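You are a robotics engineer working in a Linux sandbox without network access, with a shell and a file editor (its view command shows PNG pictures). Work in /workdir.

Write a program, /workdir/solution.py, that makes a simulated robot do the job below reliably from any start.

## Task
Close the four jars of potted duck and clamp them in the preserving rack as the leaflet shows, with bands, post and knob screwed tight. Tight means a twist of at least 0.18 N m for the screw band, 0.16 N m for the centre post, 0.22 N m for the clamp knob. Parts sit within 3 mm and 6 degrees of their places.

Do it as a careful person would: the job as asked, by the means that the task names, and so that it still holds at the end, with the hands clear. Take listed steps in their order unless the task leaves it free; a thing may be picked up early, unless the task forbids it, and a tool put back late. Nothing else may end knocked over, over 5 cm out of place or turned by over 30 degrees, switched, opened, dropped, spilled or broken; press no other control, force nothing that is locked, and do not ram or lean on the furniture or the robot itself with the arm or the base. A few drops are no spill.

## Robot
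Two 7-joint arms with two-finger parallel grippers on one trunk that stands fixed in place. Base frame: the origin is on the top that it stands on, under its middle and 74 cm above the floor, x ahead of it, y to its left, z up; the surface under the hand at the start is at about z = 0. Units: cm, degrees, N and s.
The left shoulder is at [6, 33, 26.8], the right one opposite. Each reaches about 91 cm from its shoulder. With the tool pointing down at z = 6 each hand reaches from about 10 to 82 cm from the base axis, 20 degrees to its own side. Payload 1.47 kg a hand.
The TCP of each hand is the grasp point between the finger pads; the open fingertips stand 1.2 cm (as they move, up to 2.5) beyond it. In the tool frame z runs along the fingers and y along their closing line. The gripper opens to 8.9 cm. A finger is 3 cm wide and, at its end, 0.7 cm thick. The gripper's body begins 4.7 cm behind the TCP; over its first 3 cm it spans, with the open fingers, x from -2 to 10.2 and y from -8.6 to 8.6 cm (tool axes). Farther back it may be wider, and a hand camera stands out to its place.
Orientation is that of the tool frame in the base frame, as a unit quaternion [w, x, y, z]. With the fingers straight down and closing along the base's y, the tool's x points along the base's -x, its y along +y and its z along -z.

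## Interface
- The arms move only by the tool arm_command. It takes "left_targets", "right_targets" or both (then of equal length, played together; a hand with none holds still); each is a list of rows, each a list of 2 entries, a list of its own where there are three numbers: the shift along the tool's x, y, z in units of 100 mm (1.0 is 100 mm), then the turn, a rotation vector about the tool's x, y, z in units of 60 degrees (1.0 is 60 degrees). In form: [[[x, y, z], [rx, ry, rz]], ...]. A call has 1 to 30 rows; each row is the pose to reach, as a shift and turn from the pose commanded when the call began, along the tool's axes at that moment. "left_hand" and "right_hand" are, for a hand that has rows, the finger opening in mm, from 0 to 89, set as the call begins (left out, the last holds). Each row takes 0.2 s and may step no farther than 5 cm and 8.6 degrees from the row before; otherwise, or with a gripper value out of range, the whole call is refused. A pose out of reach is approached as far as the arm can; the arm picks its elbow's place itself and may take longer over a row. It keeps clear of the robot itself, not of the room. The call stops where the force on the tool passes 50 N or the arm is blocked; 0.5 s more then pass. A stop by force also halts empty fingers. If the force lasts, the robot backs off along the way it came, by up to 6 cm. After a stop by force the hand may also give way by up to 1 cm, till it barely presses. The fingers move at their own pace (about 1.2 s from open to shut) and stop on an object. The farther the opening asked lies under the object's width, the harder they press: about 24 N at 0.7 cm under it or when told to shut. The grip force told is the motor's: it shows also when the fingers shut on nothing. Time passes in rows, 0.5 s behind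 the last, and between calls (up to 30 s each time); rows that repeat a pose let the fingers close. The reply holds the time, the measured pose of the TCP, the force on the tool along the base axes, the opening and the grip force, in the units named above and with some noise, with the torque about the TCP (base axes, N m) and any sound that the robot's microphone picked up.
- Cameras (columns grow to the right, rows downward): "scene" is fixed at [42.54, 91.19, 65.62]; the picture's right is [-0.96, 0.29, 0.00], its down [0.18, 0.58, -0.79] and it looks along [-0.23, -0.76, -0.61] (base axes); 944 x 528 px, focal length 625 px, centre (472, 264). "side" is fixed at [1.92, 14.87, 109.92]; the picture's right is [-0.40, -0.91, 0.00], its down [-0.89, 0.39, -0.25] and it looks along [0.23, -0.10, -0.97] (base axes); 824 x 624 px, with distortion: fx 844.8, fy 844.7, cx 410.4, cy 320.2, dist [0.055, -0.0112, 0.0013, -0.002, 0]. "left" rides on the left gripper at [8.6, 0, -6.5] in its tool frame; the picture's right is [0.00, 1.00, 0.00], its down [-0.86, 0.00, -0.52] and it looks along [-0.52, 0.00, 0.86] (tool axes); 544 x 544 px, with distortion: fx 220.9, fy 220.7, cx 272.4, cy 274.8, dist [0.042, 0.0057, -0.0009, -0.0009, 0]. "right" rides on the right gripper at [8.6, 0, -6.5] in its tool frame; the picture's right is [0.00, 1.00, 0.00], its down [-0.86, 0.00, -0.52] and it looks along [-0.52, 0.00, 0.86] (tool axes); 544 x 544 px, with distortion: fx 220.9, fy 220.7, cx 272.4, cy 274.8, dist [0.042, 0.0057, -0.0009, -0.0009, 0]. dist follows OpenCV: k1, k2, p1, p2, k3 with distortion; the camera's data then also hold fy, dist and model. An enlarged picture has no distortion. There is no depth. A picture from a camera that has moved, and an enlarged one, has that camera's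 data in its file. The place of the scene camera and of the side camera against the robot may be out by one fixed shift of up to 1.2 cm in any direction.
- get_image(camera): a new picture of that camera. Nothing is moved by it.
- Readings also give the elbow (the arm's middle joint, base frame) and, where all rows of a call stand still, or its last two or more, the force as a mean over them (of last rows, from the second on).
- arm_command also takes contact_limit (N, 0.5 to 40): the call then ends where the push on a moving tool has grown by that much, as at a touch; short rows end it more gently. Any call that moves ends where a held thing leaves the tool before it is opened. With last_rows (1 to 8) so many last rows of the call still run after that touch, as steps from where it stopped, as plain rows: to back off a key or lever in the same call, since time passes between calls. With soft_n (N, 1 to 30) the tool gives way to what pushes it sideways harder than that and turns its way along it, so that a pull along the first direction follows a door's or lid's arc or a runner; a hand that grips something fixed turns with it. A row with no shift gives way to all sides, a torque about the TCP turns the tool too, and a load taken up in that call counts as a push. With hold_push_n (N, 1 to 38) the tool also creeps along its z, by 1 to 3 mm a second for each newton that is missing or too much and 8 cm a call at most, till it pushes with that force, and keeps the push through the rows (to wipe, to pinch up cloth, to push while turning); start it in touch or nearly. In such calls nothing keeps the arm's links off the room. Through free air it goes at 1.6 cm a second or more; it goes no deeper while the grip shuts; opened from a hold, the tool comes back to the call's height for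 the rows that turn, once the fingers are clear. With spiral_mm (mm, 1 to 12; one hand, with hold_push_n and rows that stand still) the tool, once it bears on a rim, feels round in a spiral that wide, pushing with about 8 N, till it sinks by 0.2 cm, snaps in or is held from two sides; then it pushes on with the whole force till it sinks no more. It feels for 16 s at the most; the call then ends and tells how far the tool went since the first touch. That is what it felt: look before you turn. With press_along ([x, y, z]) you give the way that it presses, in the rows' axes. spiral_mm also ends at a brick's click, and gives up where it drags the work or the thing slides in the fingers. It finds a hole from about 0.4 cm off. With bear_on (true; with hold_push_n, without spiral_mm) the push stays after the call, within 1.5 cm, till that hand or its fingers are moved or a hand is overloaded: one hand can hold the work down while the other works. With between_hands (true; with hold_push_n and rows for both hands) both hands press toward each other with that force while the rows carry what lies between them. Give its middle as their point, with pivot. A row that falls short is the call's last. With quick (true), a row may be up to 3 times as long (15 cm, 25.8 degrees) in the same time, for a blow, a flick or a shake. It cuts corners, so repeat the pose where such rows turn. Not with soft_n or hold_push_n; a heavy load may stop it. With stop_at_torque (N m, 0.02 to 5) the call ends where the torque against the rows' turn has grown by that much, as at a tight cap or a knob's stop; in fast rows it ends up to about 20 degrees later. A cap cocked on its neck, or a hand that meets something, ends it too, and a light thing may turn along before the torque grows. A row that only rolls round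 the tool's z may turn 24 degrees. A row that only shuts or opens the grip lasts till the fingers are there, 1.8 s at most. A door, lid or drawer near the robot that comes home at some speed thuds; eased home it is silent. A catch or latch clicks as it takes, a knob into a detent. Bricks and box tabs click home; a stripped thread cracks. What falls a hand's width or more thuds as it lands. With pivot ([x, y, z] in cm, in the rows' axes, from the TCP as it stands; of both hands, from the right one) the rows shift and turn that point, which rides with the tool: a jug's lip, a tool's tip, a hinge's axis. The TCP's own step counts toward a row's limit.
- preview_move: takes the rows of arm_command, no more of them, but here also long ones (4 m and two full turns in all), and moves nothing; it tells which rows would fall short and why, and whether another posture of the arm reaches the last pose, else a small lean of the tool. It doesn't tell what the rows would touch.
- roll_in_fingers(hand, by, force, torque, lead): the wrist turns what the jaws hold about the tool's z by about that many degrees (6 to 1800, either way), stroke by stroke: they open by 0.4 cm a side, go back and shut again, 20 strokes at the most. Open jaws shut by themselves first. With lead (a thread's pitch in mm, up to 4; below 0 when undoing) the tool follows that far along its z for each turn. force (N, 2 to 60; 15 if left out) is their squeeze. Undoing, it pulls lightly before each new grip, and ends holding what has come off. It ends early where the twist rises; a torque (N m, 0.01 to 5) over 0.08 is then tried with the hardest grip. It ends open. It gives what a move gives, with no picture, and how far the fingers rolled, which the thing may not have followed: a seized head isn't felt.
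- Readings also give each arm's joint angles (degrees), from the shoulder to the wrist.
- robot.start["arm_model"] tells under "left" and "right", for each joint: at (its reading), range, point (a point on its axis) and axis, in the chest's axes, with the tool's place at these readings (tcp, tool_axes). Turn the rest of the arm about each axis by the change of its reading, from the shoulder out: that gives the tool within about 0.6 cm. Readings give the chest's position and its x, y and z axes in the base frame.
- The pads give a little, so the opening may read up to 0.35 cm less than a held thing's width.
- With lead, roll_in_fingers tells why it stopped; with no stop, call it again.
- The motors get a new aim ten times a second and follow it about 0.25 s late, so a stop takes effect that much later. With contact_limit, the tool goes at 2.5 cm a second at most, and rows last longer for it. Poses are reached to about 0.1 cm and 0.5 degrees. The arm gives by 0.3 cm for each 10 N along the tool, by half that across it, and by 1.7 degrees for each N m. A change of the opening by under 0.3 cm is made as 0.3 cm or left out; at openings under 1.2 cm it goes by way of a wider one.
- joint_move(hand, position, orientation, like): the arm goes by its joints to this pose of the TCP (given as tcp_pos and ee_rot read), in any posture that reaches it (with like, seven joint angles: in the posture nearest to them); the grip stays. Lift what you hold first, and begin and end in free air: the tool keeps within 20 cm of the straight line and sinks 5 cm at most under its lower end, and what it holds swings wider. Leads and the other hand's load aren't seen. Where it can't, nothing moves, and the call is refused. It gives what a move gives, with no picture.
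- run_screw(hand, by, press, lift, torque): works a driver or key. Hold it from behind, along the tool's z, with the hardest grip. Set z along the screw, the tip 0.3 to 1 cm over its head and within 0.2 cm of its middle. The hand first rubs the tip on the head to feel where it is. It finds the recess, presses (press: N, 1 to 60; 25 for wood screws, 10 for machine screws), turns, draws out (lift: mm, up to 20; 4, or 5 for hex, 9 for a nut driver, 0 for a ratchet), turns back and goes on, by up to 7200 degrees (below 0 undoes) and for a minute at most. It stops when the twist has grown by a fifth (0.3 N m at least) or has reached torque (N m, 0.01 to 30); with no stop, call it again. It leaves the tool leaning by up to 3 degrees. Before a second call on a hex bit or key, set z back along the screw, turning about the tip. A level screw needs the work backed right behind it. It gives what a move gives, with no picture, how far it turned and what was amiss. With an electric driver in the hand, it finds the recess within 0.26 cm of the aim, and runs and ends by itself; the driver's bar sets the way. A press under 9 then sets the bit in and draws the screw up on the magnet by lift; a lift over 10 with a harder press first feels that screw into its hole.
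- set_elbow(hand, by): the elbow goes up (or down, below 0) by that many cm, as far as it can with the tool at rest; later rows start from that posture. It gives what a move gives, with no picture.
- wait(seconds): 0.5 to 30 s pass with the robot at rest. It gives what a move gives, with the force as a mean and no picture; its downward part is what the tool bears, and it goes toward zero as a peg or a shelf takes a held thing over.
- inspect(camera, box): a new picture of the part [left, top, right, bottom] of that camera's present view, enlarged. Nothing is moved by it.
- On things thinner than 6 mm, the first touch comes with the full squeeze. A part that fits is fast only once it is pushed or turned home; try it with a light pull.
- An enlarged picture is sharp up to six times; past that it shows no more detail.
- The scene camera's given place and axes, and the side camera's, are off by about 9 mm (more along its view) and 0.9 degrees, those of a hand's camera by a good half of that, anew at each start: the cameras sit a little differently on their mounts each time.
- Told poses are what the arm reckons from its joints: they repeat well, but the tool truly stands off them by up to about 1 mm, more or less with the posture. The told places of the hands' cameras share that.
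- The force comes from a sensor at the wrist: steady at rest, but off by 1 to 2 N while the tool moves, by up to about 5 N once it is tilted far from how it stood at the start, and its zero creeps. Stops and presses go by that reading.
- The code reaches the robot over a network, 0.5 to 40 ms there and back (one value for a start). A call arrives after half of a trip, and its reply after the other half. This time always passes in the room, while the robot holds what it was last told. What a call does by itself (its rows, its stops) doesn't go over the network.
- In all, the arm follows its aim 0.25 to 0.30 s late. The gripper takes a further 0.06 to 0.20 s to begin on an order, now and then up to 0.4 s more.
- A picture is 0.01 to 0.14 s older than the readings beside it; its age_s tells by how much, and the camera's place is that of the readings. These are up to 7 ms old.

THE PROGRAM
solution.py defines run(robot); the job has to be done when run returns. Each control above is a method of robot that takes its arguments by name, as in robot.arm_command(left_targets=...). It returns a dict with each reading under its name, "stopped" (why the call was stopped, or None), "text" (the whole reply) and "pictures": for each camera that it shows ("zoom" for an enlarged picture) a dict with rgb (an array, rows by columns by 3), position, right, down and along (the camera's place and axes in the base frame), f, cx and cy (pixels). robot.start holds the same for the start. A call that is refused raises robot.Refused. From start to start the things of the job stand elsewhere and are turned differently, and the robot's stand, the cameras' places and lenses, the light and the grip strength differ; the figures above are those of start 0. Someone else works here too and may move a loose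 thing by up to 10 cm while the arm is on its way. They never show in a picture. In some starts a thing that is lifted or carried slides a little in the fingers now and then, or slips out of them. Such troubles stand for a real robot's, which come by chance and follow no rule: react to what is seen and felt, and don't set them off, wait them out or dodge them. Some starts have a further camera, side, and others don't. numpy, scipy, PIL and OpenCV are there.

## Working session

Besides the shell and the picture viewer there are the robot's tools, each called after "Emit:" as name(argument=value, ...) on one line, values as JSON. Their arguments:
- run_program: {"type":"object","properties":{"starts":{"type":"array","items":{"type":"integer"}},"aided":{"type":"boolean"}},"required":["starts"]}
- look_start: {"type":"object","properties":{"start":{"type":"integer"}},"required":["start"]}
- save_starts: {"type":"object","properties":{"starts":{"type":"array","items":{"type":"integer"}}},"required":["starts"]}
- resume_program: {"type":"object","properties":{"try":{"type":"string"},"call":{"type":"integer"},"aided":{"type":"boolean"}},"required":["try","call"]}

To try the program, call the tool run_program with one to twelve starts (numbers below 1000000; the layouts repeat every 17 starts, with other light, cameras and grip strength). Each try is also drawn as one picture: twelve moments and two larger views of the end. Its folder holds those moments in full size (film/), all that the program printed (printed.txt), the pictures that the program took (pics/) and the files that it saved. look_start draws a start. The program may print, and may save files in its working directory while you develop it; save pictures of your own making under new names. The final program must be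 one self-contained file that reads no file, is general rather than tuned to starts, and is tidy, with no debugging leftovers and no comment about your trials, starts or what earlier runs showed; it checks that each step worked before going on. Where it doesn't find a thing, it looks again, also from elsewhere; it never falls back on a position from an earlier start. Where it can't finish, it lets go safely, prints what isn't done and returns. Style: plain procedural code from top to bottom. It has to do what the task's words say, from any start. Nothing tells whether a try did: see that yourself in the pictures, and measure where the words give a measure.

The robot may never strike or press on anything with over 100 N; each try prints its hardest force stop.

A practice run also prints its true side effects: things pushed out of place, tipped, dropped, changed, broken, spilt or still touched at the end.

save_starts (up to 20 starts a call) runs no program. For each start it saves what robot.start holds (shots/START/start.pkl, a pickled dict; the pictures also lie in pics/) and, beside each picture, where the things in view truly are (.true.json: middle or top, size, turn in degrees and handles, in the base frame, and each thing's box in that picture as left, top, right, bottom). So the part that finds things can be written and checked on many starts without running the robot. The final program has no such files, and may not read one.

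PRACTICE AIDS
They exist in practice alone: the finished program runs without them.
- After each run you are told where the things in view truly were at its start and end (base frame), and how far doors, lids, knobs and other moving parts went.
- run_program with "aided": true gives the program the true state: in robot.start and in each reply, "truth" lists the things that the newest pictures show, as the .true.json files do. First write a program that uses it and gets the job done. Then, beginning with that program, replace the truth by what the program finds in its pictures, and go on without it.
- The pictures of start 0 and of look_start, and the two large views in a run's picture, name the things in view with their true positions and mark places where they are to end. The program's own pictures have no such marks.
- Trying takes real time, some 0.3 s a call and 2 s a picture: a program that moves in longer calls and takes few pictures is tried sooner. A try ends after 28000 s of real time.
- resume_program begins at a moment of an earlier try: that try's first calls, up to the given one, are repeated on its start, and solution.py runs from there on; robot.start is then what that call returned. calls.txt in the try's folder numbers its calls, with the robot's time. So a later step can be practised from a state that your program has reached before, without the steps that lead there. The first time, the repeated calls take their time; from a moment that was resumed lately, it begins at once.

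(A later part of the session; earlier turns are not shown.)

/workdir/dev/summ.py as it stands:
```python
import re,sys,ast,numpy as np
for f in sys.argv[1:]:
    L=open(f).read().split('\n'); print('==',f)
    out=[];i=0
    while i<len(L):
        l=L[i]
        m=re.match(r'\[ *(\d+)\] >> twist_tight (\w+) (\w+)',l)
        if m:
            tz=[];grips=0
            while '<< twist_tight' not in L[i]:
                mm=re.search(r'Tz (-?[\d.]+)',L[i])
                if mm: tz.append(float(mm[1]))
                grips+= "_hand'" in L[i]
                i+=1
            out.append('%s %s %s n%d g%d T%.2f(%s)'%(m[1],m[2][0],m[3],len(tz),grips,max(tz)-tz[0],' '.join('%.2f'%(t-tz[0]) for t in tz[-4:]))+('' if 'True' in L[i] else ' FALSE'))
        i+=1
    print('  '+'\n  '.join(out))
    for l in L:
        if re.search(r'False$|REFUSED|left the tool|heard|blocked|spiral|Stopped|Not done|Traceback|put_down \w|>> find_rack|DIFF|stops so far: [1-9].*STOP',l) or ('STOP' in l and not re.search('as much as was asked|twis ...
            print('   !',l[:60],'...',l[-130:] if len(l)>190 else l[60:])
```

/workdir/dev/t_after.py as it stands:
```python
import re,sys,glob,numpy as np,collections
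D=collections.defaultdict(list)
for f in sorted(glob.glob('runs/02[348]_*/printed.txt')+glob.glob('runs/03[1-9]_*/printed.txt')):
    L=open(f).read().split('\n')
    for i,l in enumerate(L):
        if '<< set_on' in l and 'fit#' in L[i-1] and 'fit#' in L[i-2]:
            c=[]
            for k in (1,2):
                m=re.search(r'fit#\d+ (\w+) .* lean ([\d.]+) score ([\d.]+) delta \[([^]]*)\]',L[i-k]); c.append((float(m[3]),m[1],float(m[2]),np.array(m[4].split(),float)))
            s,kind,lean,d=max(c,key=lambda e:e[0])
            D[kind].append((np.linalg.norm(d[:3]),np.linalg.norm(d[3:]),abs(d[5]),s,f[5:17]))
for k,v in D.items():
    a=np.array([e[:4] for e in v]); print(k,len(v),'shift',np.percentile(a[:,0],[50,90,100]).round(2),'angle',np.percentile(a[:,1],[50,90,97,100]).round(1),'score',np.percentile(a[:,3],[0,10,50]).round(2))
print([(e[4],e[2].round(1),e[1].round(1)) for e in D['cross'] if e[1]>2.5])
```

```bash
cd /workdir; python dev/summ.py runs/032_start1*/printed.txt 2>&1 | grep -v "DIFF" | sed -E 's/\([-0-9. ]*\)$//' | awk '/^==/{printf "\n%s ",substr($2,10,8);next} /^   !/{printf "\n   %s\n", substr($0,1,150); next} {printf "%s:%s ", $3,$6}'; echo; python dev/t_after.py; grep -c "Not done" runs/032_*/printed.txt | grep -v ":0"
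```

```text
start137 post:T0.28 band:T0.41 band:T0.33 band:T0.43 band:T0.28 knob:T0.32 
      ! [ 349] << pick_up False ... 

      ! [ 498] arm_c l  [23.38, 53.3, 20.52] q [-49, -41, -1, 156, 0 ... ose is now the measured one stopped in row 5 (left hand): the held thing left th

      ! [ 498] << pick_up False ... 

      ! [ 692] << pick_up False ... 

start138 post:T0.25 band:T0.41 band:T0.28 band:T0.31 band:T0.30 knob:T0.34 
start139 post:T0.27 band:T0.38 band:T0.40 band:T0.30 band:T0.37 knob:T0.32 
      ! [ 593] << pick_up False ... 

start140 post:T0.24 band:T0.28 band:T0.27 band:T0.43 band:T0.48 knob:T0.32 
      ! [ 650] << pick_up False ... 

start141 post:T0.26 band:T0.48 band:T0.40 band:T0.45 band:T0.38 knob:T0.32 
start142 post:T0.28 band:T0.34 band:T0.28 band:T0.33 band:T0.44 knob:T0.32 
      ! [ 357] << pick_up False ... 

start143 post:T0.28 band:T0.31 band:T0.35 band:T0.49 band:T0.32 knob:T0.34 
start144 post:T0.29 band:T0.30 band:T0.37 band:T0.29 band:T0.36 knob:T0.32 
      ! [ 650] << pick_up False ... 

start145 post:T0.27 band:T0.36 band:T0.43 band:T0.37 band:T0.36 knob:T0.34 
      ! [ 714] arm_c l {'hold_push_n': 6, 'spiral_mm': 3, 'press_alo ... [44, 52, 0, 65, -3, 109, -4] gap 4.39 F [2.3, -1.7, 4.9] Tz -0.13   the left too

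start146 post:T0.25 band:T0.29 band:T0.28 band:T0.41 band:T0.38 knob:T0.35 
      ! [ 507] << pick_up False ... 

start147 post:T0.25 band:T0.34 band:T0.31 band:T0.41 band:T0.44 knob:T0.32 
      ! [1050] << pick_up False ... 

      ! [1411] arm_c r  [51.52, -25.36, 17.16] q [3, 7, 6, 117, 0, 6 ... se is now the measured one stopped in row 4 (right hand): the held thing left th

      ! [1411] << pick_up False ... 

start148 post:T0.30 band:T0.37 band:T0.34 band:T0.39 band:T0.28 knob:T0.39 
      ! [ 498] << pick_up False ... 

      ! [ 688] << pick_up False ... 

      ! [ 758] << pick_up False ... 

post 51 shift [0.05 0.1  0.82] angle [0.1 0.3 0.5 1.2] score [0.66 0.74 0.78]
jar 194 shift [0.06 0.1  0.24] angle [0.2 0.4 0.5 0.8] score [0.52 0.68 0.8 ]
lid 192 shift [0.05 0.1  0.27] angle [0.3 0.4 0.5 0.7] score [0.6  0.68 0.78]
band 192 shift [0.06 0.1  0.25] angle [0.3 0.5 0.7 1.2] score [0.8  0.83 0.86]
cross 50 shift [0.07 0.14 0.2 ] angle [ 1.   1.9  5.4 12.6] score [0.62 0.63 0.67]
knob 48 shift [0.15 0.21 0.24] angle [0.4 0.7 0.9 1.5] score [0.75 0.79 0.84]
[('031_start132', np.float64(12.5), np.float64(12.6)), ('031_start134', np.float64(8.0), np.float64(8.0))]
```

View /workdir/runs/032_start143/film.png

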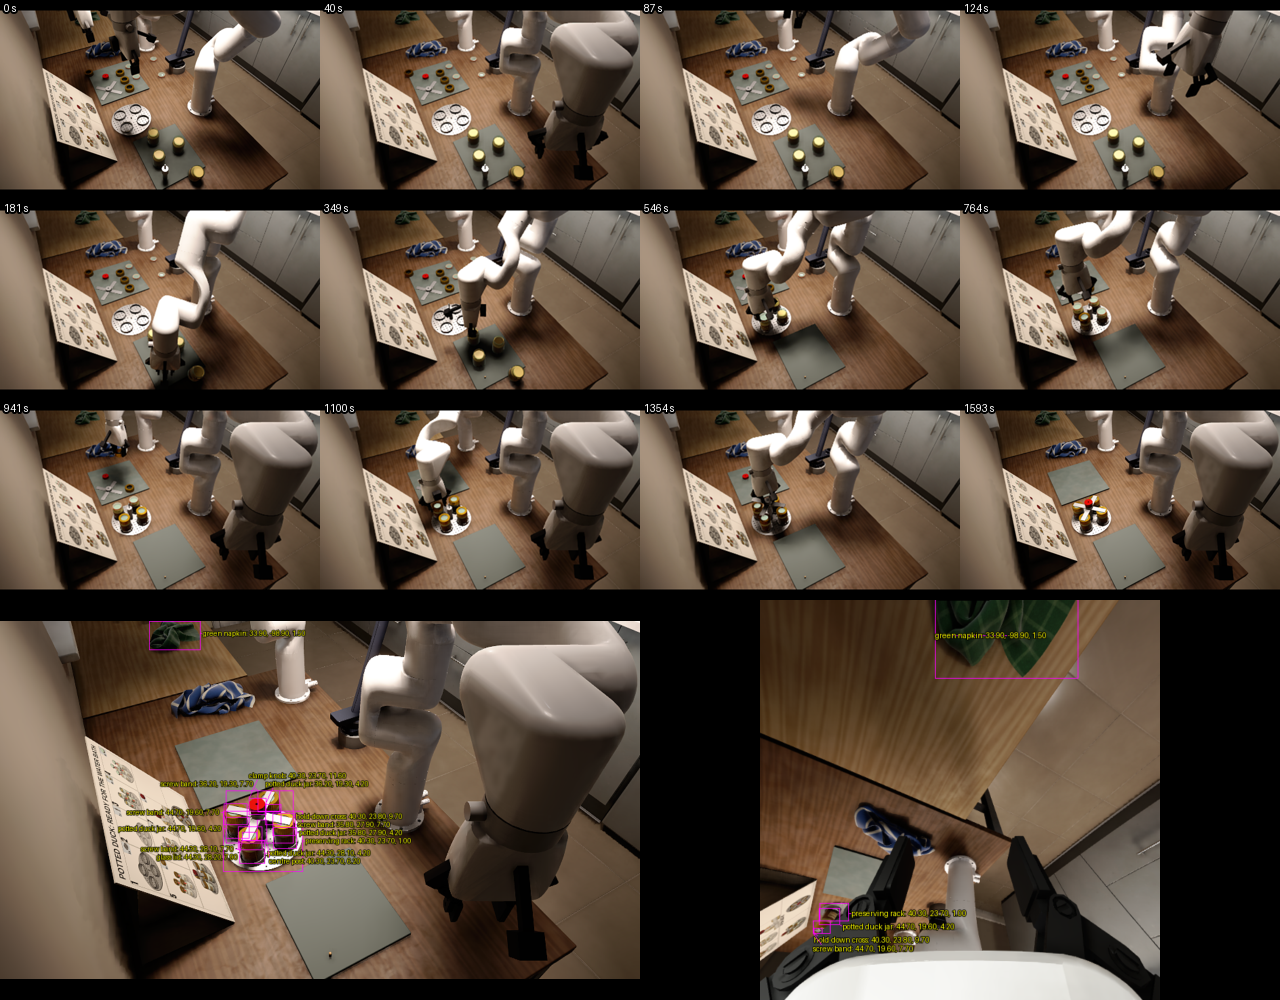

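```bash
cd /workdir && n=$(grep -n "spiral" runs/032_start145/printed.txt | head -1 | cut -d: -f1); sed -n "$((n-16)),$((n+7))p" runs/032_start145/printed.txt | sed -E 's/q \[[^]]*\]//' | cut -c1-330; for r in 031_start126 031_start131 031_start136 032_start137 032_start141 032_start143; do echo $r $(grep "thing lid" runs/$r/printed.txt | sed -E 's/.*thing lid (fitted)? *\[([^]]*)\].*/\1(\2)/'); done; for r in 137 147; do grep -A45 "left the tool" runs/032_start$r/printed.txt | grep -m2 "FINDS\|>> pick_up" | cut -c1-160; done
```

```text
[ 681] arm_c l  [22.62, -34.81, 5.5]  gap 4.39 F [-0.3, -1.0, -0.3] Tz -0.07   
[ 683] arm_c l  [22.57, -34.69, 20.56]  gap 4.39 F [-0.5, -1.0, -0.3] Tz -0.06   left hand out of reach, approached as far as the arm can: row 5 (row 5: the arm would meet the other arm; short by 1.4 cm and 0.0 degrees)
[ 683]   fit#184 lid [ 22.12 -35.15  17.73] lean 23.1 score 0.67 delta [ 0.11 -0.05  0.04 -0.04  0.17  0.  ] 
[ 683] << pick_up True
[ 683] >> set_on left
[ 684] joint r  [27.97, -74.0, 35.98]  gap 3.69 F [-0.1, 0.0, 0.2] Tz -0.01   
[ 686] joint l  [41.98, 0.7, 22.04]  gap 4.39 F [-0.3, -1.0, -0.3] Tz -0.11   
[ 686]   fit#185 lid [40.95  1.9  19.58] lean 0.2 score 0.67 delta [-0.01 -0.   -0.03 -0.12  0.05  0.  ] 
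[ 686]   fit#186 jar [40.89  1.81  0.64] lean 0.0 score 0.70 delta [ 0.06 -0.01 -0.   -0.   -0.    0.  ] 
[ 692] arm_c l {'contact_limit': 6} [41.86, 0.57, 11.76]  gap 4.39 F [-0.4, -0.9, -0.3] Tz -0.12   
[ 692]   fit#187 lid [41.22  1.37  9.32] lean 0.4 score 0.69 delta [-0.56 -0.01  0.01 -0.17  0.12  0.  ] 
[ 692] >> lower_onto left goal [40.89  1.81  7.2 ]
[ 693] arm_c l {'contact_limit': 5} [41.53, 1.01, 10.74]  gap 4.39 F [-0.1, -1.0, -0.3] Tz -0.11   
[ 694] arm_c l {'contact_limit': 5} [41.51, 1.03, 10.71]  gap 4.39 F [-0.3, -1.0, -0.3] Tz -0.12   
[ 696] arm_c l {'contact_limit': 4} [41.62, 1.02, 10.3]  gap 4.39 F [0.2, -0.8, 0.4] Tz -0.11  STOP stopped in row 7 (left hand): the force on the tool changed by as much as was asked; the commanded pose now lies on the row's line, as far along as the tool got stopped in row 7 (left hand): the force on the tool changed by as muc
[ 697] arm_c l {'contact_limit': 7} [41.61, 1.01, 10.28]  gap 4.39 F [-0.2, -0.4, 0.6] Tz -0.11  STOP stopped in row 5 (left hand): the force on the tool changed by as much as was asked; the commanded pose now lies on the row's line, as far along as the tool got stopped in row 5 (left hand): the force on the tool changed by as m
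[ 714] arm_c l {'hold_push_n': 6, 'spiral_mm': 3, 'press_along': [0.7106808322372835, -0.006776491879220303, 0.7034819356943953]} [41.72, 0.83, 9.74]  gap 4.39 F [2.3, -1.7, 4.9] Tz -0.13   the left tool went since the first touch: [0.12, -0.16, -0.55]
[ 714] << lower_onto True
[ 716] arm_c l {'left_hand': 57.0} [41.73, 0.83, 9.73]  gap 5.72 F [-0.2, -0.9, -0.2] Tz -0.11   
[ 717] arm_c l  [42.67, -0.23, 11.03]  gap 5.72 F [-0.3, -0.9, -0.2] Tz -0.12   
[ 717]   fit#188 lid [40.85  1.77  7.24] lean 0.5 score 0.67 delta [-0.22 -0.13  0.03 -0.36  0.33 -0.  ] 
[ 717]   fit#189 lid [40.85  1.77  7.24] lean 0.5 score 0.67 delta [-0.22 -0.13  0.03 -0.36  0.33 -0.  ] 
[ 717] << set_on True
[ 717] << install 
031_start126 fitted(44.36 28.35 7.86) fitted(36.06 19.28 7.87) fitted(35.67 27.97 7.85) fitted(44.68 19.75 7.86)
031_start131 fitted(35.44 40.28 7.9 ) fitted(26.85 40.46 7.86) fitted(26.82 31.7 7.85) fitted(35.4 31.56 7.86)
031_start136 fitted(35.04 21.82 7.88) fitted(26.61 20.51 7.86) fitted(28.28 11.82 7.84) fitted(36.76 13.46 7.89)
032_start137 fitted(31.65 15.65 7.89) fitted(31.08 24.26 7.89) fitted(39.64 24.85 7.91) fitted(40.22 16.32 7.94)
032_start141 fitted(32.87 17.28 7.87) fitted(31.75 25.85 7.89) fitted(40.19 27.11 7.88) fitted(41.23 18.43 7.88)
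032_start143 fitted(36.3 19.24 7.91) fitted(44.33 28.17 7.88) fitted(35.91 27.92 7.88) fitted(44.82 19.56 7.88)
[ 499] FINDS left jar ['[25.52 59.85  3.63] lean 90 0.74 ']
[ 499] >> pick_up left jar [23.58 56.82  3.61] lean 89.7 pitch 20
[1413] FINDS right cross ['[ 51.56 -25.33   1.69] lean 7 0.94 ']
[1413] >> pick_up right cross [ 51.46 -25.33   0.79] lean 6.5 pitch 0
```

```bash
cd /workdir && cp dev/main.py solution.py && python - <<'E'
import ast,collections
src=open('solution.py').read(); t=ast.parse(src)
loads=collections.Counter(n.id for n in ast.walk(t) if isinstance(n,ast.Name) and isinstance(n.ctx,ast.Load))
top=[n.name for n in t.body if isinstance(n,ast.FunctionDef)]+[x.id for n in t.body if isinstance(n,ast.Assign) for x in ast.walk(n.targets[0]) if isinstance(x,ast.Name)]+[a.asname or a.name for n in t.body if isinstance(n,(ast.Import,ast.ImportFrom)) for a in n.names]
print('unused top-level:',[n for n in top if not loads[n]])
for f in ast.walk(t):
    if isinstance(f,ast.FunctionDef):
        st={n.id for n in ast.walk(f) if isinstance(n,ast.Name) and isinstance(n.ctx,ast.Store)}|{a.arg for a in f.args.args}
        ld={n.id for n in ast.walk(f) if isinstance(n,ast.Name) and isinstance(n.ctx,ast.Load)}
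        if st-ld-{'_'}: print(f.name,st-ld-{'_'})
print('longest line',max(map(len,src.split('\n'))),'lines',src.count('\n'))
E
grep -n "open(\|pickle\|truth\|imwrite\|imread\|print(" solution.py; grep -n -i "trial\|earlier\|debug\|TODO" solution.py
```

```text
unused top-level: ['run']
longest line 120 lines 1436
1421:            print(f"Not done: {PARTS[kind]['count'] - len(fitted)} x {kind} not in place.")
1423:            print(f"Not done: {sum(not thing['tight'] for thing in fitted)} x {kind} not screwed tight.")
1431:        print(f"Stopped: {trouble}.")
```

Emit:
run_program(starts=[149,150,151,152,153,154,155,156,157,158,159,160])

```text
start 149: the program ran to its end; ended at 1653 s after 800 calls; force stops 0; side effects: none; picture: runs/033_start149/film.png
truly, at the start (base frame, cm): preserving rack middle [34.2, 13.5, 1.0], turned -96.0 degrees; potted duck jar middle [21.0, 42.7, 4.1], turned -40.0 degrees; glass lid middle [23.3, -13.2, 1.6], turned -6.0 degrees; potted duck jar middle [24.5, 31.6, 4.5], turned -141.0 degrees; glass lid middle [2.8, -9.8, 0.7], turned 72.0 degrees; potted duck jar middle [35.9, 37.8, 4.5], turned 77.0 degrees; glass lid middle [12.9, -23.9, 0.7], turned 13.0 degrees; potted duck jar middle [34.1, 52.9, 4.2], turned -81.0 degrees; glass lid middle [26.2, -29.4, 1.6], turned -90.0 degrees; hold-down cross middle [43.8, -11.0, 1.8], turned -90.0 degrees; screw band middle [33.2, -6.0, 2.0], turned 90.0 degrees; screw band middle [47.6, -22.6, 2.0], turned -118.0 degrees; screw band middle [36.1, -24.4, 2.0], turned 106.0 degrees; screw band middle [33.3, -33.8, 1.8], turned 160.0 degrees; centre post middle [39.8, 48.0, 6.4], turned 90.0 degrees; clamp knob middle [44.7, -29.6, 2.0], turned -16.0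 degrees
truly, at the end (base frame, cm): preserving rack middle [34.2, 13.5, 1.0], turned -96.0 degrees; potted duck jar middle [37.9, 8.8, 4.2], turned 152.0 degrees; glass lid middle [39.0, 17.3, 7.9], turned 39.0 degrees; potted duck jar middle [29.4, 9.7, 4.2], turned 8.0 degrees; glass lid middle [29.4, 9.7, 7.9], turned 146.0 degrees; potted duck jar middle [39.1, 17.3, 4.2], turned 105.0 degrees; glass lid middle [37.9, 8.8, 7.9], turned -96.0 degrees; potted duck jar middle [30.5, 18.3, 4.2], turned -27.0 degrees; glass lid middle [30.5, 18.3, 7.9], turned 130.0 degrees; hold-down cross middle [34.2, 13.5, 9.7], turned -7.0 degrees; screw band middle [29.4, 9.7, 7.7], turned 141.0 degrees; screw band middle [39.1, 17.3, 7.7], turned 174.0 degrees; screw band middle [30.5, 18.3, 7.7], turned -88.0 degrees; screw band middle [37.9, 8.8, 7.7], turned -163.0 degrees; centre post middle [34.2, 13.5, 6.2], turned -17.0 degrees; clamp knob middle [34.2, 13.5, 11.6], turned 94.0 degrees

start 150: the program ran to its end; ended at 1667 s after 944 calls; force stops 0; side effects: none; picture: runs/033_start150/film.png
truly, at the start (base frame, cm): preserving rack middle [35.4, 22.8, 1.0], turned 12.0 degrees; potted duck jar middle [30.1, 42.8, 4.5], turned -172.0 degrees; glass lid middle [22.2, 1.5, 1.3], turned -4.0 degrees; potted duck jar middle [21.4, 43.3, 4.2], turned -173.0 degrees; glass lid middle [16.8, -8.6, 0.7], turned 166.0 degrees; potted duck jar middle [43.1, 48.5, 4.5], turned -166.0 degrees; glass lid middle [25.8, -5.3, 1.6], turned 17.0 degrees; potted duck jar middle [34.0, 61.2, 4.5], turned -166.0 degrees; glass lid middle [13.0, -18.0, 0.7], turned -75.0 degrees; hold-down cross middle [43.8, -1.0, 1.8], turned -90.0 degrees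; screw band middle [33.2, 4.0, 2.0], turned 90.0 degrees; screw band middle [50.2, -17.3, 2.0], turned -51.0 degrees; screw band middle [33.2, -11.6, 2.0], turned 90.0 degrees; screw band middle [33.2, -19.4, 2.0], turned 90.0 degrees; centre post middle [39.8, 58.0, 6.4], turned 90.0 degrees; clamp knob middle [42.1, -17.4, 2.0], turned 140.0 degrees
truly, at the end (base frame, cm): preserving rack middle [35.3, 22.7, 1.0], turned 13.0 degrees; potted duck jar middle [32.1, 17.7, 4.3], turned 145.0 degrees; glass lid middle [32.1, 17.6, 7.9], turned -63.0 degrees; potted duck jar middle [40.3, 19.5, 4.3], turned 19.0 degrees; glass lid middle [30.1, 26.0, 7.9], turned 119.0 degrees; potted duck jar middle [30.2, 26.0, 4.3], turned 132.0 degrees; glass lid middle [38.6, 27.9, 7.9], turned 19.0 degrees; potted duck jar middle [38.6, 27.9, 4.3], turned -105.0 degrees; glass lid middle [40.4, 19.5, 7.9], turned 102.0 degrees; hold-down cross middle [35.3, 22.6, 9.7], turned -77.0 degrees; screw band middle [32.1, 17.7, 7.7], turned 29.0 degrees; screw band middle [38.6, 27.9, 7.7], turned -25.0 degrees; screw band middle [40.3, 19.5, 7.7], turned -36.0 degrees; screw band middle [30.2, 26.0, 7.7], turned -21.0 degrees; centre post middle [35.3, 22.7, 6.2], turned 16.0 degrees; clamp knob middle [12.2, 26.7, 1.8], turned -20.0 degrees
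Stopped: no knob is to be seen within reach.
Not done: 1 x knob not in place.

start 151: the program ran to its end; ended at 1709 s after 824 calls; force stops 0; side effects: none; picture: runs/033_start151/film.png
truly, at the start (base frame, cm): preserving rack middle [34.2, 20.9, 1.0], turned -98.0 degrees; potted duck jar middle [28.3, 54.2, 4.5], turned -132.0 degrees; glass lid middle [18.6, 5.5, 0.7], turned -89.0 degrees; potted duck jar middle [21.1, 44.9, 4.1], turned -175.0 degrees; glass lid middle [25.9, -1.7, 1.6], turned 53.0 degrees; potted duck jar middle [46.3, 49.4, 4.2], turned 14.0 degrees; glass lid middle [8.3, -5.4, 0.7], turned 156.0 degrees; potted duck jar middle [44.4, 41.4, 4.5], turned 88.0 degrees; glass lid middle [15.9, -21.7, 0.7], turned 153.0 degrees; hold-down cross middle [44.0, -2.0, 1.8], turned -89.0 degrees; screw band middle [33.3, 2.9, 2.0], turned 91.0 degrees; screw band middle [33.5, -4.9, 2.0], turned 91.0 degrees; screw band middle [47.4, -23.6, 2.0], turned -20.0 degrees; screw band middle [33.7, -20.5, 2.0], turned 91.0 degrees; centre post middle [39.8, 58.0, 6.4], turned 90.0 degrees; clamp knob middle [40.9, -12.5, 2.0], turned -55.0 degrees
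truly, at the end (base frame, cm): preserving rack middle [34.1, 21.0, 1.0], turned -98.0 degrees; potted duck jar middle [39.0, 24.7, 4.2], turned 132.0 degrees; glass lid middle [30.4, 25.9, 7.9], turned -152.0 degrees; potted duck jar middle [37.9, 16.1, 4.2], turned 14.0 degrees; glass lid middle [39.0, 24.7, 7.9], turned 111.0 degrees; potted duck jar middle [29.2, 17.4, 4.2], turned -65.0 degrees; potted duck jar middle [30.4, 25.9, 4.2], turned 100.0 degrees; glass lid middle [29.2, 17.3, 7.9], turned -1.0 degrees; hold-down cross middle [34.1, 21.0, 9.7], turned -8.0 degrees; screw band middle [29.2, 17.4, 7.7], turned -168.0 degrees; screw band middle [37.9, 16.1, 7.7], turned 37.0 degrees; screw band middle [30.4, 25.9, 7.7], turned -14.0 degrees; screw band middle [39.0, 24.7, 7.7], turned -40.0 degrees; centre post middle [34.1, 21.0, 6.2], turned 86.0 degrees; clamp knob middle [34.1, 21.0, 11.6], turned -3.0 degrees; green napkin middle [33.9, -98.9, 1.5], its own corners [[36.9, -93.8, 0.1], [43.3, -100.0, 0.1], [34.3, -111.4, 0.1], [23.1, -91.9, 0.1]], 35% lying open

start 152: the program ran to its end; ended at 1666 s after 790 calls; force stops 0; side effects: none; picture: runs/033_start152/film.png
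truly, at the start (base frame, cm): preserving rack middle [34.7, 20.7, 1.0], turned -91.0 degrees; potted duck jar middle [21.2, 55.4, 4.2], turned -132.0 degrees; glass lid middle [11.6, 4.9, 0.7], turned 125.0 degrees; potted duck jar middle [26.3, 40.7, 4.5], turned 2.0 degrees; glass lid middle [20.9, -11.9, 0.8], turned 123.0 degrees; potted duck jar middle [42.0, 49.3, 4.5], turned 125.0 degrees; glass lid middle [26.2, 3.1, 1.6], turned 38.0 degrees; potted duck jar middle [33.1, 41.6, 4.5], turned 176.0 degrees; glass lid middle [9.0, -19.6, 0.7], turned 2.0 degrees; hold-down cross middle [43.8, -1.0, 1.8], turned -90.0 degrees; screw band middle [44.3, -24.0, 1.7], turned -20.0 degrees; screw band middle [33.2, -3.8, 2.0], turned 90.0 degrees; screw band middle [33.2, -11.6, 2.0], turned 90.0 degrees; screw band middle [27.3, -23.4, 1.9], turned 48.0 degrees; centre post middle [39.8, 58.0, 6.4], turned 90.0 degrees; clamp knob middle [43.3, -12.0, 2.0], turned 132.0 degrees
truly, at the end (base frame, cm): preserving rack middle [34.6, 20.8, 1.0], turned -91.0 degrees; potted duck jar middle [30.4, 25.3, 4.2], turned 50.0 degrees; potted duck jar middle [38.7, 16.4, 4.2], turned -1.0 degrees; glass lid middle [30.5, 25.3, 7.9], turned 21.0 degrees; potted duck jar middle [38.9, 25.1, 4.2], turned -87.0 degrees; glass lid middle [39.0, 25.1, 7.9], turned 81.0 degrees; potted duck jar middle [30.2, 16.7, 4.2], turned 129.0 degrees; glass lid middle [38.7, 16.4, 7.9], turned -161.0 degrees; hold-down cross middle [34.6, 20.8, 9.7], turned -92.0 degrees; screw band middle [30.2, 16.7, 7.7], turned 123.0 degrees; screw band middle [30.4, 25.3, 7.7], turned 76.0 degrees; screw band middle [38.9, 25.0, 7.7], turned -155.0 degrees; screw band middle [38.7, 16.4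, 7.7], turned -59.0 degrees; centre post middle [34.6, 20.8, 6.2], turned -116.0 degrees; clamp knob middle [34.6, 20.8, 11.6], turned 62.0 degrees; green napkin middle [34.0, -98.8, 1.5], its own corners [[36.9, -93.8, 0.1], [43.4, -99.9, 0.1], [34.3, -111.4, 0.1], [23.1, -91.9, 0.1]], 35% lying open

start 153: the program ran to its end; ended at 1668 s after 788 calls; force stops 0; side effects: none; picture: runs/033_start153/film.png
truly, at the start (base frame, cm): preserving rack middle [31.8, 17.0, 1.0], turned -80.0 degrees; potted duck jar middle [19.6, 44.8, 4.5], turned -24.0 degrees; glass lid middle [15.9, -2.9, 0.8], turned -113.0 degrees; potted duck jar middle [23.8, 35.9, 4.5], turned 32.0 degrees; glass lid middle [1.3, -19.5, 0.7], turned 138.0 degrees; potted duck jar middle [35.7, 37.2, 4.5], turned 81.0 degrees; glass lid middle [21.2, -16.6, 1.6], turned -90.0 degrees; potted duck jar middle [20.3, 53.6, 4.5], turned 46.0 degrees; glass lid middle [13.0, -14.0, 0.7], turned 157.0 degrees; hold-down cross middle [38.8, -6.0, 1.8], turned -90.0 degrees; screw band middle [28.2, -1.0, 2.0], turned 90.0 degrees; screw band middle [28.2, -8.8, 2.0], turned 90.0 degrees; screw band middle [28.9, -21.0, 2.0], turned -159.0 degrees; screw band middle [40.0, -29.0, 1.7], turned -127.0 degrees; centre post middle [35.4, 53.7, 6.4], turned 84.0 degrees; clamp knob middle [27.4, -29.3, 1.1], turned -120.0 degrees
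truly, at the end (base frame, cm): preserving rack middle [31.7, 17.0, 1.0], turned -80.0 degrees; potted duck jar middle [28.1, 12.1, 4.2], turned 116.0 degrees; glass lid middle [26.8, 20.7, 7.9], turned 170.0 degrees; potted duck jar middle [36.6, 13.5, 4.2], turned -89.0 degrees; glass lid middle [36.6, 13.6, 7.9], turned -73.0 degrees; potted duck jar middle [35.3, 22.0, 4.2], turned 93.0 degrees; glass lid middle [35.3, 22.1, 7.9], turned -48.0 degrees; potted duck jar middle [26.7, 20.6, 4.2], turned -138.0 degrees; hold-down cross middle [31.7, 17.0, 9.7], turned -81.0 degrees; screw band middle [26.7, 20.6, 7.7], turned -37.0 degrees; screw band middle [28.1, 12.1, 7.7], turned 129.0 degrees; screw band middle [35.3, 22.0, 7.7], turned -123.0 degrees; screw band middle [36.6, 13.5, 7.7], turned -44.0 degrees; centre post middle [31.7, 17.0, 6.2], turned -127.0 degrees; clamp knob middle [31.7, 17.0, 11.6], turned 28.0 degrees; blue tea towel middle [27.4, -43.9, 2.7], its own corners [[16.8, -36.9, 0.1], [30.3, -44.3, 0.1], [41.4, -42.5, 0.4], [18.0, -41.0, 3.8]], 15% lying open

start 154: the program ran to its end; ended at 1786 s after 873 calls; force stops 0; side effects: none; picture: runs/033_start154/film.png
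truly, at the start (base frame, cm): preserving rack middle [35.6, 20.1, 1.0], turned -85.0 degrees; potted duck jar middle [30.6, 62.8, 4.1], turned 48.0 degrees; glass lid middle [17.2, -4.4, 0.7], turned -97.0 degrees; potted duck jar middle [23.3, 53.3, 4.5], turned -132.0 degrees; glass lid middle [31.6, -17.4, 1.6], turned -113.0 degrees; potted duck jar middle [22.1, 39.2, 4.5], turned -40.0 degrees; glass lid middle [14.0, 2.8, 0.7], turned -146.0 degrees; potted duck jar middle [30.7, 50.5, 4.5], turned 176.0 degrees; glass lid middle [6.6, -18.8, 0.7], turned 147.0 degrees; hold-down cross middle [44.3, -1.3, 1.8], turned -90.0 degrees; screw band middle [39.8, -24.0, 1.8], turned -152.0 degrees; screw band middle [33.7, -4.1, 2.0], turned 90.0 degrees; screw band middle [40.0, -13.8, 2.0], turned -93.0 degrees; screw band middle [50.3, -24.1, 1.6], turned 163.0 degrees; centre post middle [40.3, 55.7, 6.4], turned 82.0 degrees; clamp knob middle [48.0, -14.5, 2.0], turned 117.0 degrees
truly, at the end (base frame, cm): preserving rack middle [35.6, 20.2, 1.0], turned -85.0 degrees; potted duck jar middle [31.0, 24.2, 4.2], turned -141.0 degrees; glass lid middle [31.7, 15.6, 7.9], turned 136.0 degrees; potted duck jar middle [31.6, 15.6, 4.2], turned 58.0 degrees; glass lid middle [39.5, 24.9, 7.9], turned 164.0 degrees; potted duck jar middle [40.2, 16.3, 4.2], turned 163.0 degrees; glass lid middle [30.9, 24.2, 7.9], turned 69.0 degrees; potted duck jar middle [39.5, 24.9, 4.2], turned -10.0 degrees; glass lid middle [40.1, 16.3, 7.9], turned -24.0 degrees; hold-down cross middle [35.6, 20.2, 9.7], turned -176.0 degrees; screw band middle [40.2, 16.3, 7.7], turned 92.0 degrees; screw band middle [31.0, 24.2, 7.7], turned -164.0 degrees; screw band middle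 [39.5, 24.8, 7.7], turned -148.0 degrees; screw band middle [31.6, 15.6, 7.7], turned -73.0 degrees; centre post middle [35.6, 20.2, 6.2], turned -77.0 degrees; clamp knob middle [35.6, 20.2, 11.6], turned -47.0 degrees

start 155: the program ran to its end; ended at 1701 s after 819 calls; force stops 0; side effects: none; picture: runs/033_start155/film.png
truly, at the start (base frame, cm): preserving rack middle [34.3, 7.8, 1.0], turned -87.0 degrees; potted duck jar middle [23.0, 42.7, 4.5], turned -66.0 degrees; glass lid middle [13.5, -15.7, 0.7], turned -152.0 degrees; potted duck jar middle [37.1, 23.6, 4.5], turned -157.0 degrees; glass lid middle [26.2, -18.8, 1.6], turned -90.0 degrees; potted duck jar middle [41.1, 36.6, 4.5], turned -40.0 degrees; glass lid middle [31.4, -33.7, 1.6], turned 26.0 degrees; potted duck jar middle [20.6, 34.4, 4.2], turned -153.0 degrees; glass lid middle [17.3, -23.6, 0.7], turned 2.0 degrees; hold-down cross middle [43.8, -16.0, 1.8], turned -90.0 degrees; screw band middle [32.0, -8.7, 2.0], turned -71.0 degrees; screw band middle [33.2, -18.8, 2.0], turned 90.0 degrees; screw band middle [42.3, -28.8, 2.0], turned 37.0 degrees; screw band middle [40.9, -37.4, 2.0], turned -71.0 degrees; centre post middle [38.5, 44.0, 6.4], turned 93.0 degrees; clamp knob middle [49.8, -34.5, 2.0], turned -101.0 degrees
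truly, at the end (base frame, cm): preserving rack middle [34.4, 7.7, 1.0], turned -87.0 degrees; potted duck jar middle [30.2, 3.3, 4.2], turned 54.0 degrees; glass lid middle [30.2, 3.3, 7.9], turned -53.0 degrees; potted duck jar middle [38.4, 12.2, 4.2], turned -138.0 degrees; glass lid middle [38.4, 12.2, 7.9], turned -145.0 degrees; potted duck jar middle [29.8, 11.8, 4.2], turned -109.0 degrees; glass lid middle [29.7, 11.8, 7.9], turned -163.0 degrees; potted duck jar middle [38.8, 3.6, 4.2], turned 78.0 degrees; glass lid middle [38.8, 3.7, 7.9], turned 168.0 degrees; hold-down cross middle [34.4, 7.7, 9.7], turned -178.0 degrees; screw band middle [30.2, 3.3, 7.7], turned 9.0 degrees; screw band middle [29.8, 11.8, 7.7], turned -146.0 degrees; screw band middle [38.8, 3.6, 7.7], turned -110.0 degrees; screw band middle [38.4, 12.2, 7.7], turned 167.0 degrees; centre post middle [34.4, 7.7, 6.2], turned 88.0 degrees; clamp knob middle [34.4, 7.7, 11.6], turned -20.0 degrees

start 156: the program ran to its end; ended at 1755 s after 836 calls; force stops 0; side effects: none; picture: runs/033_start156/film.png
truly, at the start (base frame, cm): preserving rack middle [39.5, 10.3, 1.0], turned -90.0 degrees; potted duck jar middle [23.8, 40.3, 4.5], turned -37.0 degrees; glass lid middle [26.2, -6.0, 1.6], turned -90.0 degrees; potted duck jar middle [34.3, 36.3, 4.5], turned -134.0 degrees; glass lid middle [15.6, -4.7, 0.7], turned 48.0 degrees; potted duck jar middle [45.6, 36.2, 4.1], turned 70.0 degrees; glass lid middle [23.2, -21.9, 1.6], turned 93.0 degrees; potted duck jar middle [41.7, 26.9, 4.5], turned -32.0 degrees; glass lid middle [8.9, -14.1, 0.7], turned -125.0 degrees; hold-down cross middle [43.8, -11.0, 1.8], turned -90.0 degrees; screw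 band middle [33.2, -6.0, 2.0], turned 90.0 degrees; screw band middle [30.6, -32.2, 2.0], turned 55.0 degrees; screw band middle [33.2, -21.6, 2.0], turned 90.0 degrees; screw band middle [40.9, -30.7, 2.0], turned 34.0 degrees; centre post middle [37.5, 46.8, 6.4], turned 97.0 degrees; clamp knob middle [52.0, -30.1, 1.1], turned 62.0 degrees
truly, at the end (base frame, cm): preserving rack middle [39.4, 10.3, 1.0], turned -91.0 degrees; potted duck jar middle [43.4, 5.9, 4.2], turned -170.0 degrees; glass lid middle [35.1, 14.8, 7.9], turned 151.0 degrees; potted duck jar middle [34.9, 6.2, 4.2], turned -119.0 degrees; glass lid middle [43.7, 14.6, 7.9], turned -41.0 degrees; potted duck jar middle [43.7, 14.5, 4.2], turned 55.0 degrees; glass lid middle [34.9, 6.2, 7.9], turned 17.0 degrees; potted duck jar middle [35.1, 14.8, 4.2], turned -106.0 degrees; glass lid middle [43.4, 5.9, 7.9], turned 56.0 degrees; hold-down cross middle [39.3, 10.3, 9.7], turned 177.0 degrees; screw band middle [34.9, 6.2, 7.7], turned 99.0 degrees; screw band middle [43.4, 5.9, 7.7], turned -83.0 degrees; screw band middle [35.1, 14.8, 7.7], turned 41.0 degrees; screw band middle [43.7, 14.5, 7.7], turned 119.0 degrees; centre post middle [39.4, 10.3, 6.2], turned -51.0 degrees; clamp knob middle [39.4, 10.3, 11.6], turned -23.0 degrees

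start 157: the program ran to its end; ended at 1622 s after 780 calls; force stops 0; side effects: none; picture: runs/033_start157/film.png
truly, at the start (base frame, cm): preserving rack middle [35.2, 15.9, 1.0], turned -97.0 degrees; potted duck jar middle [32.0, 43.9, 4.5], turned -101.0 degrees; glass lid middle [26.2, -1.0, 1.6], turned -90.0 degrees; potted duck jar middle [32.8, 58.4, 4.1], turned -108.0 degrees; glass lid middle [24.1, -11.6, 1.6], turned -137.0 degrees; potted duck jar middle [29.7, 34.9, 4.5], turned 2.0 degrees; glass lid middle [18.7, -0.7, 0.7], turned 10.0 degrees; potted duck jar middle [41.4, 32.0, 4.5], turned -128.0 degrees; glass lid middle [14.9, -21.4, 0.7], turned -144.0 degrees; hold-down cross middle [43.8, -6.0, 1.8], turned -90.0 degrees; screw band middle [48.8, -24.2, 2.0], turned 58.0 degrees; screw band middle [33.2, -8.8, 2.0], turned 90.0 degrees; screw band middle [33.2, -16.6, 2.0], turned 90.0 degrees; screw band middle [31.3, -28.8, 1.8], turned -154.0 degrees; centre post middle [39.8, 53.0, 6.4], turned 90.0 degrees; clamp knob middle [43.9, -16.5, 2.0], turned 153.0 degrees
truly, at the end (base frame, cm): preserving rack middle [35.2, 15.8, 1.0], turned -97.0 degrees; potted duck jar middle [30.3, 12.0, 4.2], turned 165.0 degrees; glass lid middle [40.1, 19.5, 7.9], turned -136.0 degrees; potted duck jar middle [31.5, 20.7, 4.2], turned -35.0 degrees; glass lid middle [31.5, 20.6, 7.9], turned -5.0 degrees; potted duck jar middle [38.9, 11.0, 4.2], turned -119.0 degrees; glass lid middle [30.3, 12.0, 7.9], turned 36.0 degrees; potted duck jar middle [40.1, 19.5, 4.2], turned -174.0 degrees; glass lid middle [38.9, 11.0, 7.9], turned 35.0 degrees; hold-down cross middle [35.2, 15.7, 9.7], turned 172.0 degrees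; screw band middle [40.1, 19.5, 7.7], turned 6.0 degrees; screw band middle [30.3, 12.0, 7.7], turned -98.0 degrees; screw band middle [31.5, 20.7, 7.7], turned 97.0 degrees; screw band middle [38.9, 11.0, 7.7], turned -84.0 degrees; centre post middle [35.2, 15.8, 6.2], turned -2.0 degrees; clamp knob middle [35.2, 15.8, 11.6], turned -177.0 degrees

start 158: the program ran to its end; ended at 1673 s after 823 calls; force stops 0; side effects: none; picture: runs/033_start158/film.png
truly, at the start (base frame, cm): preserving rack middle [36.5, 22.2, 1.0], turned -83.0 degrees; potted duck jar middle [39.5, 51.0, 4.5], turned -167.0 degrees; glass lid middle [16.7, -5.5, 0.7], turned -43.0 degrees; potted duck jar middle [28.4, 46.6, 4.5], turned 160.0 degrees; glass lid middle [26.3, -12.1, 1.6], turned -171.0 degrees; potted duck jar middle [28.7, 60.0, 4.5], turned -179.0 degrees; glass lid middle [6.5, -13.7, 0.7], turned 103.0 degrees; potted duck jar middle [37.5, 40.5, 4.5], turned -129.0 degrees; glass lid middle [10.8, 5.1, 0.7], turned 127.0 degrees; hold-down cross middle [43.8, -1.0, 1.8], turned -90.0 degrees; screw band middle [32.6, 5.9, 2.0], turned -95.0 degrees; screw band middle [51.8, -12.4, 1.7], turned 67.0 degrees; screw band middle [33.2, -11.6, 2.0], turned 90.0 degrees; screw band middle [46.4, -22.7, 2.0], turned -103.0 degrees; centre post middle [39.8, 58.0, 6.4], turned 90.0 degrees; clamp knob middle [35.9, -20.2, 2.0], turned 154.0 degrees
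truly, at the end (base frame, cm): preserving rack middle [36.4, 22.1, 1.0], turned -83.0 degrees; potted duck jar middle [31.6, 25.9, 4.2], turned 128.0 degrees; glass lid middle [31.6, 25.9, 7.9], turned 71.0 degrees; potted duck jar middle [41.1, 18.3, 4.2], turned 51.0 degrees; glass lid middle [40.1, 27.0, 7.9], turned -47.0 degrees; potted duck jar middle [32.6, 17.3, 4.2], turned -7.0 degrees; glass lid middle [41.1, 18.4, 7.9], turned -141.0 degrees; potted duck jar middle [40.1, 26.9, 4.2], turned -105.0 degrees; hold-down cross middle [36.4, 22.1, 9.7], turned -173.0 degrees; screw band middle [32.6, 17.3, 7.7], turned 178.0 degrees; screw band middle [41.1, 18.3, 7.7], turned -139.0 degrees; screw band middle [31.6, 25.9, 7.7], turned -56.0 degrees; screw band middle [40.1, 26.9, 7.7], turned -10.0 degrees; centre post middle [36.4, 22.1, 6.2], turned 46.0 degrees; clamp knob middle [36.4, 22.1, 11.6], turned 32.0 degrees; green napkin middle [34.0, -98.8, 1.5], its own corners [[36.9, -93.8, 0.1], [43.4, -99.9, 0.1], [34.3, -111.4, 0.1], [23.1, -91.9, 0.1]], 35% lying open

start 159: the program ran to its end; ended at 1698 s after 816 calls; force stops 0; side effects: none; picture: runs/033_start159/film.png
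truly, at the start (base frame, cm): preserving rack middle [33.8, 10.2, 1.0], turned -85.0 degrees; potted duck jar middle [26.0, 48.7, 4.5], turned 31.0 degrees; glass lid middle [21.9, -5.8, 1.2], turned -82.0 degrees; potted duck jar middle [25.1, 30.3, 4.5], turned 94.0 degrees; glass lid middle [25.8, -22.8, 1.6], turned -156.0 degrees; potted duck jar middle [46.5, 27.9, 4.2], turned -165.0 degrees; glass lid middle [8.3, -16.9, 0.7], turned 79.0 degrees; potted duck jar middle [34.4, 27.8, 4.5], turned 142.0 degrees; glass lid middle [15.8, -24.8, 0.7], turned -35.0 degrees; hold-down cross middle [43.8, -11.0, 1.8], turned -90.0 degrees; screw band middle [33.2, -6.0, 2.0], turned 90.0 degrees; screw band middle [33.2, -13.8, 2.0], turned 90.0 degrees; screw band middle [48.6, -33.5, 1.7], turned -5.0 degrees; screw band middle [33.2, -29.4, 2.0], turned 90.0 degrees; centre post middle [39.8, 48.0, 6.4], turned 90.0 degrees; clamp knob middle [40.5, -29.1, 2.0], turned 118.0 degrees
truly, at the end (base frame, cm): preserving rack middle [33.8, 10.2, 1.0], turned -85.0 degrees; potted duck jar middle [30.0, 5.7, 4.2], turned -156.0 degrees; glass lid middle [29.2, 14.2, 7.9], turned 153.0 degrees; potted duck jar middle [38.5, 6.3, 4.2], turned -6.0 degrees; glass lid middle [37.9, 14.9, 7.9], turned -116.0 degrees; potted duck jar middle [29.3, 14.3, 4.2], turned -5.0 degrees; glass lid middle [30.0, 5.6, 7.9], turned -3.0 degrees; potted duck jar middle [37.9, 14.9, 4.2], turned 166.0 degrees; glass lid middle [38.5, 6.3, 7.9], turned -120.0 degrees; hold-down cross middle [33.9, 10.2, 9.7], turned -87.0 degrees; screw band middle [37.9, 14.9, 7.7], turned 169.0 degrees; screw band middle [30.0, 5.7, 7.7], turned 94.0 degrees; screw band middle [38.5, 6.3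, 7.7], turned 40.0 degrees; screw band middle [29.3, 14.2, 7.7], turned -69.0 degrees; centre post middle [33.8, 10.2, 6.2], turned 26.0 degrees; clamp knob middle [33.9, 10.2, 11.6], turned 165.0 degrees

start 160: the program ran to its end; ended at 1606 s after 798 calls; force stops 0; side effects: none; picture: runs/033_start160/film.png
truly, at the start (base frame, cm): preserving rack middle [40.2, 23.7, 1.0], turned -178.0 degrees; potted duck jar middle [29.0, 63.2, 4.2], turned 62.0 degrees; glass lid middle [25.8, -4.0, 1.6], turned 39.0 degrees; potted duck jar middle [28.7, 49.3, 4.5], turned 16.0 degrees; glass lid middle [8.4, -16.3, 0.7], turned -138.0 degrees; potted duck jar middle [38.8, 51.0, 4.5], turned -70.0 degrees; glass lid middle [11.4, 0.9, 0.7], turned 14.0 degrees; potted duck jar middle [36.2, 40.6, 4.5], turned 58.0 degrees; glass lid middle [25.9, -15.5, 1.6], turned 129.0 degrees; hold-down cross middle [43.8, -1.0, 1.8], turned -90.0 degrees; screw band middle [33.2, 4.0, 2.0], turned 90.0 degrees; screw band middle [33.2, -3.8, 2.0], turned 90.0 degrees; screw band middle [33.2, -11.6, 2.0], turned 90.0 degrees; screw band middle [50.0, -20.5, 2.0], turned 90.0 degrees; centre post middle [39.8, 58.0, 6.4], turned 90.0 degrees; clamp knob middle [42.1, -12.0, 2.0], turned 134.0 degrees
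truly, at the end (base frame, cm): preserving rack middle [40.2, 23.6, 1.0], turned -178.0 degrees; potted duck jar middle [35.8, 27.8, 4.2], turned -176.0 degrees; glass lid middle [35.8, 27.7, 7.9], turned 30.0 degrees; potted duck jar middle [36.2, 19.1, 4.2], turned 50.0 degrees; glass lid middle [36.2, 19.1, 7.9], turned 105.0 degrees; potted duck jar middle [44.8, 19.5, 4.2], turned -128.0 degrees; glass lid middle [44.7, 19.5, 7.9], turned -60.0 degrees; potted duck jar middle [44.5, 28.1, 4.2], turned 77.0 degrees; glass lid middle [44.5, 28.1, 7.9], turned 29.0 degrees; hold-down cross middle [40.3, 23.7, 9.7], turned 2.0 degrees; screw band middle [36.2, 19.1, 7.7], turned -151.0 degrees; screw band middle [44.8, 19.5, 7.7], turned -108.0 degrees; screw band middle [44.5, 28.1, 7.7], turned 61.0 degrees; screw band middle [35.8, 27.8, 7.7], turned -73.0 degrees; centre post middle [40.2, 23.6, 6.2], turned -8.0 degrees; clamp knob middle [40.2, 23.6, 11.6], turned 49.0 degrees
```

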